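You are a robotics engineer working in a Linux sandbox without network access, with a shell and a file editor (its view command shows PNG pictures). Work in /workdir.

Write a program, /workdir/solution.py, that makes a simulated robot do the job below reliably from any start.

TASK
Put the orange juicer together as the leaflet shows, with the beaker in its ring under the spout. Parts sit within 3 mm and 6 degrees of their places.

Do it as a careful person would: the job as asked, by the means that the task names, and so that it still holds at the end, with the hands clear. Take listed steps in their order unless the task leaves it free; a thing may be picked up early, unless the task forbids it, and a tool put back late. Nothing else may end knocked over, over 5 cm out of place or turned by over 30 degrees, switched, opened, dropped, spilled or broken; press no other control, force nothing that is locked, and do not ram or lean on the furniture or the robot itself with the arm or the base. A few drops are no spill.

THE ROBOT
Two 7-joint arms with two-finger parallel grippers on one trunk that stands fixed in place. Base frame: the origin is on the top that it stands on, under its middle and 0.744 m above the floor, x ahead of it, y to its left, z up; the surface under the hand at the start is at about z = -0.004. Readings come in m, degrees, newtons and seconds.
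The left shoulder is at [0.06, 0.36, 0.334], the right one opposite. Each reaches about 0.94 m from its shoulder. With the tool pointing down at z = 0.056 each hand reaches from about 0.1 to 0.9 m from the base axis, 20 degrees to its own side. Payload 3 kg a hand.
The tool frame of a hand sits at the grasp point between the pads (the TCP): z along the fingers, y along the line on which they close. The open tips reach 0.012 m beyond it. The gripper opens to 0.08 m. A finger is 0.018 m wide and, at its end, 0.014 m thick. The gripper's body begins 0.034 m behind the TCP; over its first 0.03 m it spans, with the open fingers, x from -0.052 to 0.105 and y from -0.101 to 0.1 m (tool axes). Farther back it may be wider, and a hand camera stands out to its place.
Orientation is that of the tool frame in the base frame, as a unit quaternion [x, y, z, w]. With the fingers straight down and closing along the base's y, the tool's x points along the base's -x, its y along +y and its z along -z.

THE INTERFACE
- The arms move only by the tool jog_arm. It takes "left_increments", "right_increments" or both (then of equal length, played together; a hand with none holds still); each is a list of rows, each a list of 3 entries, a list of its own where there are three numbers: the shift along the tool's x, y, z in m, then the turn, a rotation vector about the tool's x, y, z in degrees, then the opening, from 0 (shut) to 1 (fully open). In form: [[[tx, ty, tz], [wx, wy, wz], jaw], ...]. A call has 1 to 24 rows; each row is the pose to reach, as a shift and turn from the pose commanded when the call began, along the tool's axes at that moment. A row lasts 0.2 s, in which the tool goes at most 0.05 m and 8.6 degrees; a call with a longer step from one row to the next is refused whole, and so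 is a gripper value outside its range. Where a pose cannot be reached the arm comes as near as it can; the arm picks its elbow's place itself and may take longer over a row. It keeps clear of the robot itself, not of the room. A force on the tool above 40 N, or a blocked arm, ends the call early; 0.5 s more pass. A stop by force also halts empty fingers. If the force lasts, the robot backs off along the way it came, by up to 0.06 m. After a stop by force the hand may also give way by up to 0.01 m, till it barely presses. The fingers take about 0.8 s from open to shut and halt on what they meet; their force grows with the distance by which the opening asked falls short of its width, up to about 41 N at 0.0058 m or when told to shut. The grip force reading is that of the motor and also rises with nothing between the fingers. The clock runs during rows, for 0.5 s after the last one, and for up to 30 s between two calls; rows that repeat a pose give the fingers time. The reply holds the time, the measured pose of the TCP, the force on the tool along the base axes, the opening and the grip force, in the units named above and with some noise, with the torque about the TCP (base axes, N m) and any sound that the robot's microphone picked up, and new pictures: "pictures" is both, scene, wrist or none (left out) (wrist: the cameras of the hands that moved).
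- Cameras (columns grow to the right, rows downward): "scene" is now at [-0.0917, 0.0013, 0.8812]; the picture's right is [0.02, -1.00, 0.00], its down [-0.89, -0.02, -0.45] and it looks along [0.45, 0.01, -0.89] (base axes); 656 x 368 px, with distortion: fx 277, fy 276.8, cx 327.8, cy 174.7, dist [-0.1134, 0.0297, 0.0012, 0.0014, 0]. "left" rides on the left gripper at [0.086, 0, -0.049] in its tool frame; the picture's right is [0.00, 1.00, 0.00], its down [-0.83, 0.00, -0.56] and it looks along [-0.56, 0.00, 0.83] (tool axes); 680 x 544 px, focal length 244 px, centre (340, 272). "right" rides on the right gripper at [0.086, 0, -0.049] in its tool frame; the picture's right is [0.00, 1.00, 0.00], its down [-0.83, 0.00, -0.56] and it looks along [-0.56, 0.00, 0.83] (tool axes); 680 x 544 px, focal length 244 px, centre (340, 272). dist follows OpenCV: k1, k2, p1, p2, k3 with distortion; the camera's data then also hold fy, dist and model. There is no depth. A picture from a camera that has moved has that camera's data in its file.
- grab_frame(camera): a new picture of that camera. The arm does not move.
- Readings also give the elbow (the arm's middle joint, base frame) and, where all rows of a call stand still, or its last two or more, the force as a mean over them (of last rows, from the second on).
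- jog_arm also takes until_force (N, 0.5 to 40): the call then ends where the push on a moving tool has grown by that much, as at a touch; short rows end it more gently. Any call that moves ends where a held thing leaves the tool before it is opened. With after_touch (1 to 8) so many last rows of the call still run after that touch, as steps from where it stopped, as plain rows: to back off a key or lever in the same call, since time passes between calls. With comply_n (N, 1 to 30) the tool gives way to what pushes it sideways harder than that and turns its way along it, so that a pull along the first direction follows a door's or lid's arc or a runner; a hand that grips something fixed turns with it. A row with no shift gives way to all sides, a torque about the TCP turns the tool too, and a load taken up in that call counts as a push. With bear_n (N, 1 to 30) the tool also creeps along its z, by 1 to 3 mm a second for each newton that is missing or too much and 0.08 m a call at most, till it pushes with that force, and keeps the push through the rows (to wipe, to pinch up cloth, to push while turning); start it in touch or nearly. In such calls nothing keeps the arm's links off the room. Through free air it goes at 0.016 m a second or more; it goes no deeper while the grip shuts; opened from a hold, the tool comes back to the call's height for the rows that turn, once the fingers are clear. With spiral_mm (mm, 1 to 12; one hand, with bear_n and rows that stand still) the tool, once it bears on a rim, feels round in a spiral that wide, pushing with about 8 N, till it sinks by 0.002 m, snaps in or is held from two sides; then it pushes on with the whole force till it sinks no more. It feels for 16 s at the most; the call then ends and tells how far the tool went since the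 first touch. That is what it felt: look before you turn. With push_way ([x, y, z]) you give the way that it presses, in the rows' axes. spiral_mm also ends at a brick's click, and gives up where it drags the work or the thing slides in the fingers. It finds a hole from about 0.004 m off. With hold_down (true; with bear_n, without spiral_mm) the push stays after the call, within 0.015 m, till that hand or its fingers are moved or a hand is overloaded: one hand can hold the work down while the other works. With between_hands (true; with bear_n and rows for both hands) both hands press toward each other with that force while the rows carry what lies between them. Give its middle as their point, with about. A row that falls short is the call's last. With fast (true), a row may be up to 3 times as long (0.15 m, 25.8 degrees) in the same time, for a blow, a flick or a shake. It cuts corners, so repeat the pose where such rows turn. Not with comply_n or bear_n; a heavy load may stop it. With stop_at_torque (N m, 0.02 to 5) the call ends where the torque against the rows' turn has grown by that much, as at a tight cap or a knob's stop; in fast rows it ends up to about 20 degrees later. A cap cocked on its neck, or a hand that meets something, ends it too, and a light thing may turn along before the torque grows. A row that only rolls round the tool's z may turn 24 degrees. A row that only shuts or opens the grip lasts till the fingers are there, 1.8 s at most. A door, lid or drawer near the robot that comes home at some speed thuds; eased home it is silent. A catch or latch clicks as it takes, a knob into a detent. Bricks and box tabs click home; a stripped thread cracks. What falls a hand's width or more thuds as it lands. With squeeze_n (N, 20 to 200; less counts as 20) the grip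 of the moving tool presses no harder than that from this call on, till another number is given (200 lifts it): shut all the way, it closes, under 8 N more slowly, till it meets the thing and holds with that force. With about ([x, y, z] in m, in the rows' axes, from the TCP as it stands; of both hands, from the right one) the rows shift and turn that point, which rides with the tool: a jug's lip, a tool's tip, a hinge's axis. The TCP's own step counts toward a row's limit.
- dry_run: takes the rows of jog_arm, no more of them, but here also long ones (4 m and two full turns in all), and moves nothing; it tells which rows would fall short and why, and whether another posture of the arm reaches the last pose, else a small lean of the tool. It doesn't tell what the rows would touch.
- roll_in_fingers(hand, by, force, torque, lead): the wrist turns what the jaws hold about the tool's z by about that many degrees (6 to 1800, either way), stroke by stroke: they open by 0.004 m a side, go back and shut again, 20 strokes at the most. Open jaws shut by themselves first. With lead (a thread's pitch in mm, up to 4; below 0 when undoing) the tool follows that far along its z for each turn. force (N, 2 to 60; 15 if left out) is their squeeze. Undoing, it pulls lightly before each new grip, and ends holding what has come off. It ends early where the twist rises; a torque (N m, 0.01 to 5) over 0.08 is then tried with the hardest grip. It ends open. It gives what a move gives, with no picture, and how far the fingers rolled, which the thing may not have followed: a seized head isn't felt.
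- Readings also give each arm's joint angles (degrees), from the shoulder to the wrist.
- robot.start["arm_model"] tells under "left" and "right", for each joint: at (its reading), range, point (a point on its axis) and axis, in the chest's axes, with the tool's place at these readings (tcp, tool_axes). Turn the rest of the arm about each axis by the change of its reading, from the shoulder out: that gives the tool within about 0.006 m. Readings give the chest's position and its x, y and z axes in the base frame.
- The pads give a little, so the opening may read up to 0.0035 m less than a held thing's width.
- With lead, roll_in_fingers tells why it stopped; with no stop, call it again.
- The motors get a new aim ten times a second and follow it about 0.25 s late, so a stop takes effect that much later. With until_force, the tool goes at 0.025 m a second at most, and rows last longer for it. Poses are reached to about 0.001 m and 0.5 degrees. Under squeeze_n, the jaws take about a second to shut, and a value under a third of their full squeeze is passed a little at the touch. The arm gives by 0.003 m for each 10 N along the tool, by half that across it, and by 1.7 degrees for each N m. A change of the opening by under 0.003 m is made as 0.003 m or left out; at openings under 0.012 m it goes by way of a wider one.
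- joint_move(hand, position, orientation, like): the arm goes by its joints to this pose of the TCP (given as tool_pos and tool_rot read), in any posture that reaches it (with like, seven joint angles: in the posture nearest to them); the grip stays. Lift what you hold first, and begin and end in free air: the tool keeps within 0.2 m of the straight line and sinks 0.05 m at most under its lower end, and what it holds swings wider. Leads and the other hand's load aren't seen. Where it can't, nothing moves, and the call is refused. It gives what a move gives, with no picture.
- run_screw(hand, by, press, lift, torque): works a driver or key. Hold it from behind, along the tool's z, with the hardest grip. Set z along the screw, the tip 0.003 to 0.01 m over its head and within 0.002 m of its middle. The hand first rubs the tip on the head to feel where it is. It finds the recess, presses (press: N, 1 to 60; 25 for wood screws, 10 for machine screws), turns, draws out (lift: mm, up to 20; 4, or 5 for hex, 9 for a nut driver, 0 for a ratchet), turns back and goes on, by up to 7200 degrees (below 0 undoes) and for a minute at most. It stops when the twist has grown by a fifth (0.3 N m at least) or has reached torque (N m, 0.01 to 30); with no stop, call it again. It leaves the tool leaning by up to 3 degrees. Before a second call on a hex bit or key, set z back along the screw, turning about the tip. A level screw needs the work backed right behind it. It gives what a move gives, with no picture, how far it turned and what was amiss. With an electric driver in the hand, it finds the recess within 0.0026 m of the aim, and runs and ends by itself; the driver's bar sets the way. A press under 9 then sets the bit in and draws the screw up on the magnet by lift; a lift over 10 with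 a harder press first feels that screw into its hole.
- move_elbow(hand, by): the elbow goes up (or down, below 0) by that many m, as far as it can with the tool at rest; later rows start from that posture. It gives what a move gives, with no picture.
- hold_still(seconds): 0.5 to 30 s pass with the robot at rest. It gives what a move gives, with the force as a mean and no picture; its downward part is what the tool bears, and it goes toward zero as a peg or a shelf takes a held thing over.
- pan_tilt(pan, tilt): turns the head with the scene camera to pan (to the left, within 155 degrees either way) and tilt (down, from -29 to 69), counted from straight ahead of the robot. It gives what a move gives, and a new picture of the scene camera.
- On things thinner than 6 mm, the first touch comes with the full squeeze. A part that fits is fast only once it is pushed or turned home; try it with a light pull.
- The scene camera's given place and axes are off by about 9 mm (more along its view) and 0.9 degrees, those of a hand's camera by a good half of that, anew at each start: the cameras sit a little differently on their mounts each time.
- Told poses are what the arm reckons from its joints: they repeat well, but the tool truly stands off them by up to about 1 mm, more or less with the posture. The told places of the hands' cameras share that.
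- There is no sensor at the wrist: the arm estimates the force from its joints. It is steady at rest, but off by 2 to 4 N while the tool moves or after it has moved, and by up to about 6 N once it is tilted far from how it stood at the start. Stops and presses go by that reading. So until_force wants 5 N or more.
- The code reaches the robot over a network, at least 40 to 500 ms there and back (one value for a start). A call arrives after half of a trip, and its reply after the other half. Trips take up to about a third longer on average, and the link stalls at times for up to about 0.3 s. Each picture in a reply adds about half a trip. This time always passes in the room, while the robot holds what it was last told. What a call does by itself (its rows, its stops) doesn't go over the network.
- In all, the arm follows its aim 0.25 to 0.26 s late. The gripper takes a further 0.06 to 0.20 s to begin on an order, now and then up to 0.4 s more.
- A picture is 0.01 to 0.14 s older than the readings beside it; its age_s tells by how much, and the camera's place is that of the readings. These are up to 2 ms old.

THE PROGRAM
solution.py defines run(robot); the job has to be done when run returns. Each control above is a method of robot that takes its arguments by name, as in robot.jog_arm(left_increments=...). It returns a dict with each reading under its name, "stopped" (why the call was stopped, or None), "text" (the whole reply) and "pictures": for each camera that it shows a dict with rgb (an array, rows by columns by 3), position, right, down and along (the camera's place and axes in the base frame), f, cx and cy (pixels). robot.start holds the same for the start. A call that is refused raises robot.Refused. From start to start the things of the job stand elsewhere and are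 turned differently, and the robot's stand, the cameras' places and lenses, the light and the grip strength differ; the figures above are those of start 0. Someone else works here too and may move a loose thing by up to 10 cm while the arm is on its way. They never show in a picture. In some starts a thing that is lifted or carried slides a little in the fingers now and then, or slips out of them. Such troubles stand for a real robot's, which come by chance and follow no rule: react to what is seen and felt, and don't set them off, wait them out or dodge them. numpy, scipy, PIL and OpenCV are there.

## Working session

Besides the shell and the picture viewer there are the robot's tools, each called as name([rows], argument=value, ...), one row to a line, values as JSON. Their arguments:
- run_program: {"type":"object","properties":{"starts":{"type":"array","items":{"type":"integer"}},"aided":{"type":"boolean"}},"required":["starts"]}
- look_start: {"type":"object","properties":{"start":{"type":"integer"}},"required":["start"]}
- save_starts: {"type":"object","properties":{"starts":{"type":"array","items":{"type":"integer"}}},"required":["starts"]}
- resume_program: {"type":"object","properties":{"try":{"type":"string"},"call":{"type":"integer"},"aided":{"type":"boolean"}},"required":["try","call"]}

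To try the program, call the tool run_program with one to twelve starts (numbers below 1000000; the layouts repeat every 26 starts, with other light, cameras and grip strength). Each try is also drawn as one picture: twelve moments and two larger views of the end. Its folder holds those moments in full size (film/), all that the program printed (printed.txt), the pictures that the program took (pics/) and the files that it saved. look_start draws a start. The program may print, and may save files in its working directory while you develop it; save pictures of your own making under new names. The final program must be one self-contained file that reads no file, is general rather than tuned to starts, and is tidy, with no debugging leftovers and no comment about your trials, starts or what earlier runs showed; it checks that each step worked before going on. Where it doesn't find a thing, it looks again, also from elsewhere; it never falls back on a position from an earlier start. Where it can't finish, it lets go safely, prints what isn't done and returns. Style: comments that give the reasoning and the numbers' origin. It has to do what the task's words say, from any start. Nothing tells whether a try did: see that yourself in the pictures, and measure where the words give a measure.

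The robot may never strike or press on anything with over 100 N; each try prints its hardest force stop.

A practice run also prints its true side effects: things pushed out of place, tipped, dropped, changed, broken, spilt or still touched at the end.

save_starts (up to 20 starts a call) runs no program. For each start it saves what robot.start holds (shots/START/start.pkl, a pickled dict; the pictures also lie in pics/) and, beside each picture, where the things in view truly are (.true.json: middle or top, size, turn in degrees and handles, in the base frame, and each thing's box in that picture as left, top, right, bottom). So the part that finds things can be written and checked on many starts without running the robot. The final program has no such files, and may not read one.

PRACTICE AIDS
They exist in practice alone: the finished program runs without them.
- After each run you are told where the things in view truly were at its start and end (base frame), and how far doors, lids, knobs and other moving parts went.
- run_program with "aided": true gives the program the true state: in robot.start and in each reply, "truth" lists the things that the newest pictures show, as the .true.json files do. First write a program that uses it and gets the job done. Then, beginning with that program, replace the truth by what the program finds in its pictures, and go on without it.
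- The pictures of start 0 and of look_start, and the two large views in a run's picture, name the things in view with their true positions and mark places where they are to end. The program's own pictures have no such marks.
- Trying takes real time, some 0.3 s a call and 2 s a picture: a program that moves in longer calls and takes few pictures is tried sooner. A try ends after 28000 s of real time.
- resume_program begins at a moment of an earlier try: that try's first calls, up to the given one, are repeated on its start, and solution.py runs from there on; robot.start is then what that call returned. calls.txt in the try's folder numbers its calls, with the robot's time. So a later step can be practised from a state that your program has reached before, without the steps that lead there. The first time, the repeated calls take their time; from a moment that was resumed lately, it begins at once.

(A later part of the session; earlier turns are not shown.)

View /tmp/m.png

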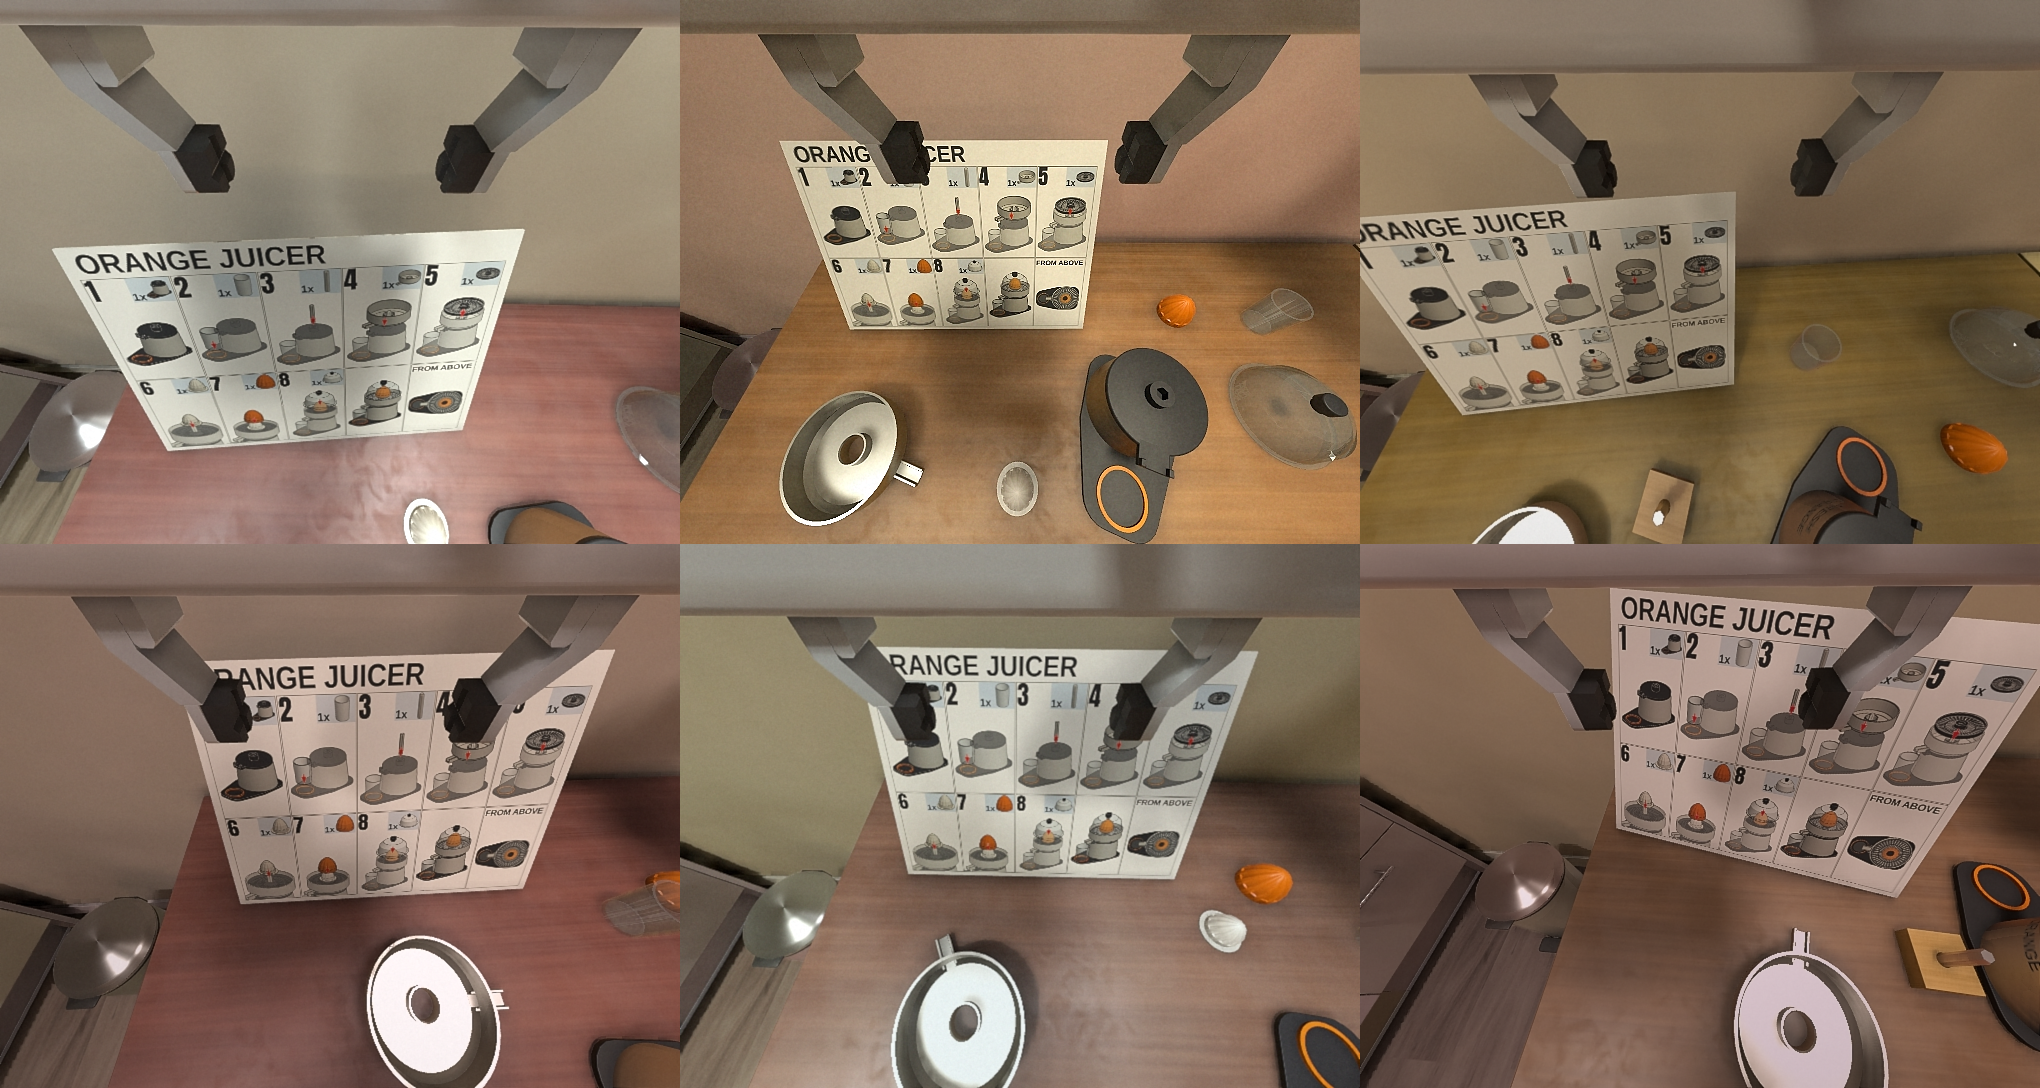

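```bash
mkdir -p /workdir/dev; cd /workdir/dev; cat > xlib.py <<'EOF'
import numpy as np, cv2, pickle, time
from scipy.spatial.transform import Rotation as Rot
def Rz(d): return Rot.from_euler('z',d,degrees=True).as_matrix()
def Ry(d): return Rot.from_euler('y',d,degrees=True).as_matrix()
def Rx(d): return Rot.from_euler('x',d,degrees=True).as_matrix()
DOWN=np.diag([-1.,1,-1])
def down(yaw=0,pitch=0): return Rz(yaw)@DOWN@Ry(pitch)
CAMP=np.array([0.086,0,-0.049])
class Bot:
    def __init__(s,robot):
        s.r=robot; s.last=robot.start; s.jaw={h:min(1,robot.start[h+'_grip_width']/0.08) for h in('left','right')}; s.log=[]; s.truth={}
        s.take(robot.start)
    def take(s,rep):
        s.last=rep
        for t in rep.get('truth') or []:
            if isinstance(t,dict): s.truth[t['name']]=t
        return rep
    def pose(s,h): return np.array(s.last[h+'_tool_pos']),Rot.from_quat(s.last[h+'_tool_rot']).as_matrix()
    def move(s,h,p,R=None,jaw=None,step=0.04,hold=0,**kw):
        if jaw is not None: s.jaw[h]=jaw
        while True:
            p0,R0=s.pose(h)
            if R is None: R=R0
            d=R0.T@(np.array(p)-p0); w=Rot.from_matrix(R0.T@R).as_rotvec(degrees=True)
            n=max(1,int(np.ceil(max(np.linalg.norm(d)/step,np.linalg.norm(w)/8))))
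            rows=[[list(d*k/n),list(w*k/n),s.jaw[h]] for k in range(1,n+1)]
            rows+=[rows[-1]]*hold
            rep=s.take(s.r.jog_arm(**{h+'_increments':rows[:24]},**kw))
            if rep['stopped'] or len(rows)<=24: break
        p1,R1=s.pose(h)
        e=np.linalg.norm(p1-p); a=np.degrees(Rot.from_matrix(R1.T@R).magnitude())
        if rep['stopped'] or e>0.002 or a>1: print('move',h,np.round(p,3),'err',round(e,4),round(a,1),rep['stopped'],rep[h+'_joint angles'])
        return rep
    def look(s,h,tag=''):
        rep=s.take(s.r.grab_frame(camera=h))
        pic=dict(rep['pictures'][h]); pic['tag']=tag; pic['cam']=h
        for k in rep:
            if k not in('pictures','text'): pic[k]=rep[k]
        s.log.append(pic); return pic
    def view(s,h,target,yaw,pitch,dist,tag,off=0):
        R=down(yaw,pitch); al=R@np.array([-0.5623,0,0.8269])
        al=R@Ry(off)@np.array([-0.5623,0,0.8269])
        c=np.array(target)-al*dist
        s.move(h,c-R@CAMP,R); return s.look(h,tag)
    def save(s,name='log.pkl'): pickle.dump(s.log,open(name,'wb'))
EOF
cat > x1.py <<'EOF'
def run(robot):
    b=Bot(robot)
    print(robot.start.get('truth'))
    T=lambda n: np.array(b.truth[n]['centre'])
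    b.move('right',[0.45,-0.4,0.35],down())
    L=T('leaflet')
    b.move('left',[0.36,0.33,0.33],down())
    for dz in (0.05,-0.06):
        for dy in (0.12,0,-0.12):
            rep=b.move('left',[0.50+dz*0.4,L[1]+dy,0.20+dz],down(0,15))
            b.look('left','leaflet')
    print(rep['text'])
    b.move('left',[0.36,0.33,0.25],down())
    for n,z in (('juicer bowl',0.02),('drive spindle',0.05),('lemon cone',0.02),('orange cone',0.03)):
        c=T(n); c[2]=z
        b.move('left',[c[0],c[1],0.2],down())
        b.view('left',c,0,0,0.13 if n!='juicer bowl' else 0.15,n)
        b.view('left',c,0,-25,0.12 if n!='juicer bowl' else 0.15,n)
        b.move('left',[c[0],c[1],0.2],down())
    b.move('left',[0.35,0.35,0.3],down())
    for n,z in (('pulp strainer',0.0),('dust cover',0.06),('juice beaker',0.06),('juicer base',0.1)):
        c=T(n); c[2]=z
        b.move('right',[c[0],c[1],0.22],down())
        b.view('right',c,0,0,0.14,n)
        b.view('right',c,0,-25,0.14,n)
        b.move('right',[c[0],c[1],0.22],down())
    b.save()
EOF
cat xlib.py x1.py > ../solution.py; python3 -c "
from xlib import *
print(down(0,15)@np.array([-0.5623,0,0.8269]))"
```

```text
[ 0.32912262  0.         -0.94425801]
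```

```bash
cd /workdir/dev; sed -i 's/down(0,15))/down(0,-15))/; s/,0,-25,/,0,25,/' x1.py; cat xlib.py x1.py > ../solution.py
```

```text
(no output)
```

run_program(starts=[0], aided=true)

```text
start 0: the program crashed; ended at 6 s after 4 calls; force stops 0; side effects: none; picture: runs/004_start0/film.png
truly, at the start (base frame, m): juicer base middle [0.372, 0.024, 0.054], turned 88.0 degrees; juice beaker middle [0.39, -0.131, 0.034], turned 159.0 degrees; drive spindle middle [0.316, 0.195, 0.036], turned -61.0 degrees; juicer bowl middle [0.376, 0.386, 0.019], turned -148.0 degrees; pulp strainer middle [0.195, -0.236, 0.004], turned -36.0 degrees; lemon cone middle [0.207, 0.285, 0.018], turned 84.0 degrees; orange cone middle [0.167, 0.168, 0.023], turned -88.0 degrees; dust cover middle [0.472, -0.28, 0.04], turned -16.0 degrees; leaflet middle [0.613, 0.338, 0.129], turned -88.0 degrees; spindle holder middle [0.316, 0.195, 0.008], turned -61.0 degrees
truly, at the end (base frame, m): juicer base middle [0.372, 0.024, 0.054], turned 88.0 degrees; juice beaker middle [0.39, -0.131, 0.034], turned 159.0 degrees; drive spindle middle [0.316, 0.195, 0.036], turned -61.0 degrees; juicer bowl middle [0.376, 0.386, 0.019], turned -148.0 degrees; pulp strainer middle [0.195, -0.236, 0.004], turned -36.0 degrees; lemon cone middle [0.207, 0.285, 0.018], turned 84.0 degrees; orange cone middle [0.167, 0.168, 0.023], turned -88.0 degrees; dust cover middle [0.472, -0.28, 0.04], turned -16.0 degrees; leaflet middle [0.613, 0.338, 0.129], turned -88.0 degrees; spindle holder middle [0.316, 0.195, 0.008], turned -61.0 degrees
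[{'name': 'juicer base', 'centre': [0.372, 0.024, 0.054], 'size': [0.132, 0.212, 0.116], 'yaw': 88.0, 'tilt': 0, 'foot_top_z': [-0.004, 0.112]}, {'name': 'juice beaker', 'centre': [0.39, -0.131, 0.034], 'size': [0.058, 0.057, 0.075], 'yaw': 159.0, 'tilt': 0, 'foot_top_z': [-0.004, 0.071]}, {'name': 'drive spindle', 'centre': [0.316, 0.195, 0.036], 'size': [0.012, 0.014, 0.07], 'yaw': -61.0, 'tilt': 0, 'foot_top_z': [0.001, 0.071]}, {'name': 'juicer bowl', 'centre': [0.376, 0.386, 0.019], 'size': [0.137, 0.168, 0.045], 'yaw': -148.0, 'tilt': 0, 'foot_top_z': [-0.004, 0.041]}, {'name': 'pulp strainer', 'centre': [0.195, -0.236, 0.004], 'size': [0.126, 0.126, 0.016], 'yaw': -36.0, 'tilt': 0, 'foot_top_z': [-0.004, 0.012]}, {'name': 'lemon cone', 'centre': [0.207, 0.285, 0.018], 'size': [0.054, 0.054, 0.043], 'yaw': 84.0, 'tilt': 0, 'foot_top_z': [-0.004, 0.039]}, {'name': 'orange cone', 'centre': [0.167, 0.168, 0.023], 'size': [0.058, 0.058, 0.054], 'yaw': -88.0, 'tilt': 0, 'foot_top_z': [-0.004, 0.05]}, {'name': 'dust cover', 'centre': [0.472, -0.28, 0.04], 'size': [0.138, 0.138, 0.088], 'yaw': -16.0, 'tilt': 0, 'foot_top_z': [-0.004, 0.084]}, {'name': 'leaflet', 'centre': [0.613, 0.338, 0.129], 'size': [0.42, 0.193, 0.265], 'yaw': -88.0, 'tilt': 0, 'foot_top_z': [-0.004, 0.261]}, {'name': 'spindle holder', 'centre': [0.316, 0.195, 0.008], 'size': [0.06, 0.06, 0.024], 'yaw': -61.0, 'tilt': 0, 'foot_top_z': [-0.004, 0.02]}]
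Traceback (most recent call last):
  File "solution.py", line 55, in run
    rep=b.move('left',[0.50+dz*0.4,L[1]+dy,0.20+dz],down(0,-15))
  File "solution.py", line 22, in move
    p0,R0=s.pose(h)
          ~~~~~~^^^
  File "solution.py", line 18, in pose
    def pose(s,h): return np.array(s.last[h+'_tool_pos']),Rot.from_quat(s.last[h+'_tool_rot']).as_matrix()
                                   ~~~~~~^^^^^^^^^^^^^^^
KeyError: 'left_tool_pos'
```

run_program(starts=[0], aided=true)

```text
start 0: the program ran to its end; ended at 68 s after 64 calls; force stops 0; side effects: none; picture: runs/005_start0/film.png
truly, at the start (base frame, m): juicer base middle [0.372, 0.024, 0.054], turned 88.0 degrees; juice beaker middle [0.39, -0.131, 0.034], turned 159.0 degrees; drive spindle middle [0.316, 0.195, 0.036], turned -61.0 degrees; juicer bowl middle [0.376, 0.386, 0.019], turned -148.0 degrees; pulp strainer middle [0.195, -0.236, 0.004], turned -36.0 degrees; lemon cone middle [0.207, 0.285, 0.018], turned 84.0 degrees; orange cone middle [0.167, 0.168, 0.023], turned -88.0 degrees; dust cover middle [0.472, -0.28, 0.04], turned -16.0 degrees; leaflet middle [0.613, 0.338, 0.129], turned -88.0 degrees; spindle holder middle [0.316, 0.195, 0.008], turned -61.0 degrees
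truly, at the end (base frame, m): juicer base middle [0.425, -0.016, 0.054], turned 90.0 degrees; juice beaker middle [0.39, -0.131, 0.034], turned 159.0 degrees; drive spindle middle [0.316, 0.195, 0.036], turned -61.0 degrees; juicer bowl middle [0.376, 0.386, 0.019], turned -148.0 degrees; pulp strainer middle [0.195, -0.236, 0.004], turned -36.0 degrees; lemon cone middle [0.207, 0.285, 0.018], turned 84.0 degrees; orange cone middle [0.167, 0.168, 0.023], turned -88.0 degrees; dust cover middle [0.472, -0.28, 0.04], turned -16.0 degrees; spindle holder middle [0.316, 0.195, 0.008], turned -61.0 degrees; leaflet middle [0.613, 0.338, 0.129], turned -88.0 degrees
time: 16.0
left_tool_pos: [0.4756, 0.2173, 0.1412]
left_tool_rot: [-0.001, 0.992, -0.002, 0.127]
left_force: [-0.2, 1.0, -1.4]
left_wrist_torque: [0.02, -0.13, -0.36]
left_grip_width: 0.08
left_grasp_force: 0.0
left_joint angles: [12.4, 1.1, 3.4, 156.6, -25.4, 9.1, 40.7]
left_elbow: [0.145, 0.3359, 0.6481]
right_tool_pos: [0.4493, -0.3996, 0.3502]
right_tool_rot: [0.0, 1.0, 0.0, 0.0]
right_force: [0.8, -1.1, 0.1]
right_wrist_torque: [0.01, 0.23, 0.02]
right_grip_width: 0.08
right_grasp_force: 0.1
right_joint angles: [6.4, -29.0, -11.1, 144.3, -6.0, 64.3, -0.7]
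right_elbow: [-0.0201, -0.385, 0.65]
left joints allow a turn about the tool's z of: [250.0, -80.0]
chest position: [-0.0, -0.0, 0.334]
chest axes: [[1.0, 0.0, 0.0], [0.0, 1.0, 0.0], [0.0, 0.0, 1.0]]
head pan, tilt: [1.0, 63.5]
move left [0.36 0.33 0.25] err 0.0021 0.4 None [12.5, -40.4, -8.1, 168.4, -6.4, 51.7, 10.2]
move left [0.207 0.285 0.2  ] err 0.0799 0.1 None [-25.8, -98.8, 71.5, 173.8, 72.4, 100.7, -19.8]
move left [0.22  0.285 0.078] err 0.1394 0.2 None [-25.7, -98.5, 71.9, 173.9, 72.8, 100.5, -19.7]
move left [0.245 0.285 0.058] err 0.0828 13.3 None [-33.6, -86.5, 83.8, 173.2, 78.2, 97.7, -27.2]
move left [0.207 0.285 0.2  ] err 0.0805 10.9 None [-33.1, -98.8, 85.6, 173.7, 81.3, 108.8, -28.2]
move left [0.167 0.168 0.2  ] err 0.1359 10.9 None [-32.6, -98.8, 85.0, 173.6, 80.8, 109.0, -27.6]
move left [0.18  0.168 0.088] err 0.124 10.9 None [-32.0, -98.7, 85.3, 173.6, 81.2, 108.9, -26.9]
move left [0.167 0.168 0.2  ] err 0.0665 12.1 None [-8.5, -98.7, 85.9, 173.9, 86.6, 111.2, -2.1]
move right [ 0.195 -0.236  0.22 ] err 0.0833 0.3 None [77.0, -98.6, -54.8, 173.9, -55.8, 102.3, 71.8]
move right [ 0.202 -0.236  0.067] err 0.197 0.3 None [77.6, -98.8, -55.3, 173.9, -56.2, 102.5, 72.3]
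move right [ 0.23  -0.236  0.057] err 0.1811 21.9 None [79.0, -98.6, -61.2, 173.6, -59.2, 102.8, 73.9]
move right [ 0.195 -0.236  0.22 ] err 0.0726 3.1 None [79.2, -98.6, -60.9, 173.7, -59.0, 102.7, 74.0]
```

```bash
cd /workdir/runs/005_start0; ls . pics film; head -20 calls.txt; python3 -c "
import pickle,cv2,numpy as np
L=pickle.load(open('log.pkl','rb'))
for i,p in enumerate(L): print(i,p['tag'],p['position'])
ims=[cv2.resize(p['rgb'][::-1,::-1,::-1],None,fx=1,fy=1) for p in L[:6]]
cv2.imwrite('/tmp/m.png',np.vstack([np.hstack(ims[i*3:i*3+3]) for i in range(2)]))
"
```

```text
.:
calls.txt
film
film.png
log.pkl
pics
printed.txt
solution.py

film:
00_0s.png
01_7s.png
02_13s.png
03_18s.png
04_24s.png
05_30s.png
06_41s.png
07_46s.png
08_52s.png
09_57s.png
10_63s.png
11_68s.png

pics:
000_left.json
000_left.png
000_right.json
000_right.png
000_scene.json
000_scene.png
005_left.json
005_left.png
007_left.json
007_left.png
009_left.json
009_left.png
012_left.json
012_left.png
014_left.json
014_left.png
016_left.json
016_left.png
021_left.json
021_left.png
023_left.json
023_left.png
028_left.json
028_left.png
030_left.json
030_left.png
035_left.json
035_left.png
037_left.json
037_left.png
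042_left.json
042_left.png
044_left.json
044_left.png
051_right.json
051_right.png
053_right.json
053_right.png
058_right.json
058_right.png
060_right.json
060_right.png
065_right.json
065_right.png
067_right.json
067_right.png
072_right.json
072_right.png
074_right.json
074_right.png
1 2.4 s jog_arm
2 4.6 s jog_arm
3 6.6 s jog_arm
4 6.7 s grab_frame
5 9.1 s jog_arm
6 9.3 s grab_frame
7 10.6 s jog_arm
8 10.7 s grab_frame
9 12.9 s jog_arm
10 13.0 s grab_frame
11 14.5 s jog_arm
12 14.7 s grab_frame
13 16.0 s jog_arm
14 16.1 s grab_frame
15 18.0 s jog_arm
16 19.1 s jog_arm
17 20.3 s jog_arm
18 20.4 s grab_frame
19 21.9 s jog_arm
20 22.0 s grab_frame
0 leaflet [0.4241 0.4589 0.2747]
1 leaflet [0.4248 0.3376 0.276 ]
2 leaflet [0.4249 0.2183 0.2751]
3 leaflet [0.3809 0.4599 0.1647]
4 leaflet [0.3815 0.3377 0.1654]
5 leaflet [0.3807 0.2178 0.1669]
6 juicer bowl [0.2922 0.387  0.1443]
7 juicer bowl [0.3531 0.3861 0.1675]
8 drive spindle [0.244  0.195  0.1581]
9 drive spindle [0.297  0.1955 0.1674]
10 lemon cone [0.1838 0.2349 0.2479]
11 lemon cone [0.1835 0.2581 0.2002]
12 orange cone [0.1779 0.2537 0.2057]
13 orange cone [0.1482 0.1676 0.1478]
14 pulp strainer [ 0.173  -0.2757  0.2991]
15 pulp strainer [ 0.1748 -0.2706  0.2857]
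16 dust cover [ 0.3927 -0.2789  0.1742]
17 dust cover [ 0.4486 -0.2797  0.1981]
18 juice beaker [ 0.3107 -0.1309  0.1742]
19 juice beaker [ 0.3668 -0.1304  0.1976]
20 juicer base [0.293  0.0243 0.2143]
21 juicer base [0.348  0.0238 0.2374]
```

View /tmp/m.png

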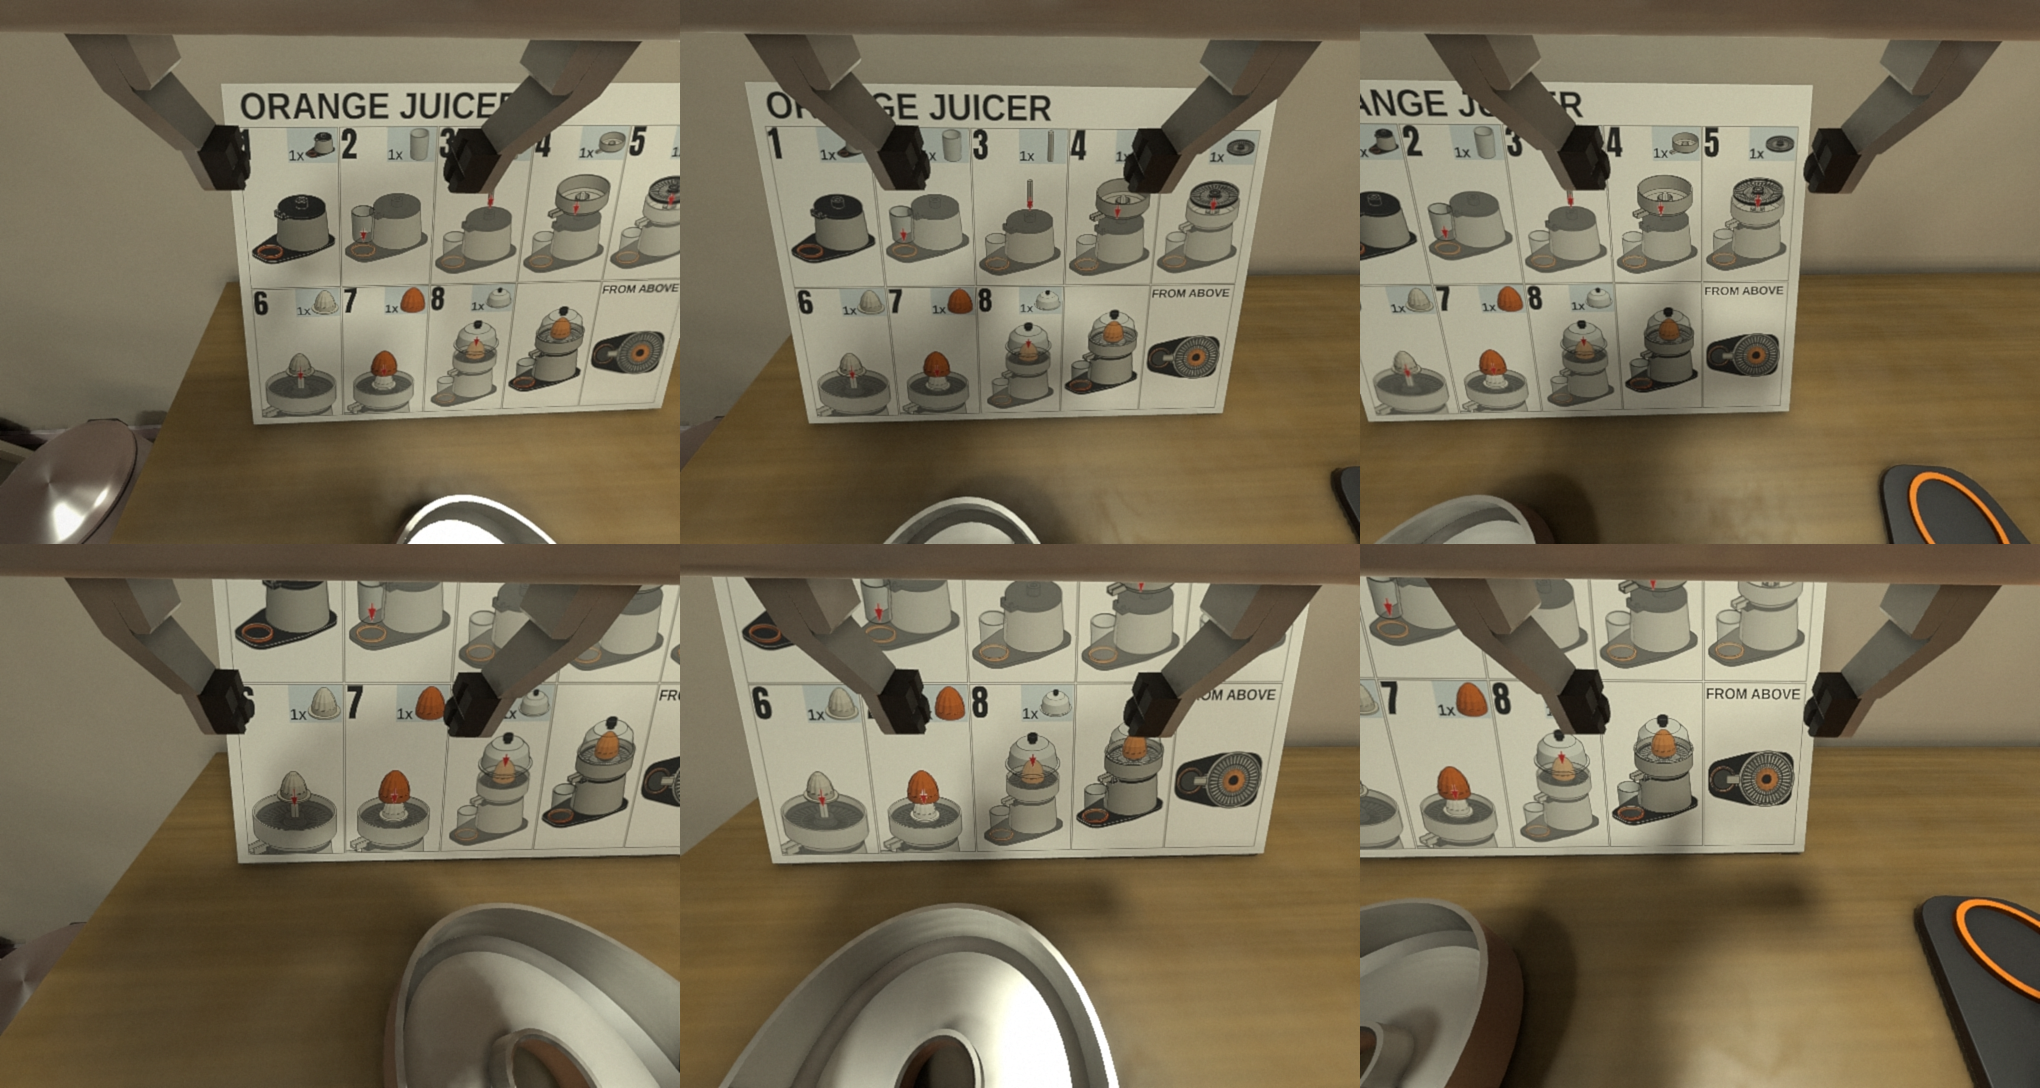

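```bash
cd /workdir/runs/005_start0; python3 -c "
import pickle,cv2,numpy as np
L=pickle.load(open('log.pkl','rb'))
def m(ix,fn):
    ims=[L[i]['rgb'][::-1,::-1,::-1] for i in ix]
    cv2.imwrite(fn,np.vstack([np.hstack(ims[i*3:i*3+3]) for i in range(2)]))
m([6,7,8,9,11,13],'/tmp/m.png'); m([16,17,18,19,20,21],'/tmp/m2.png')
"
```

```text
(no output)
```

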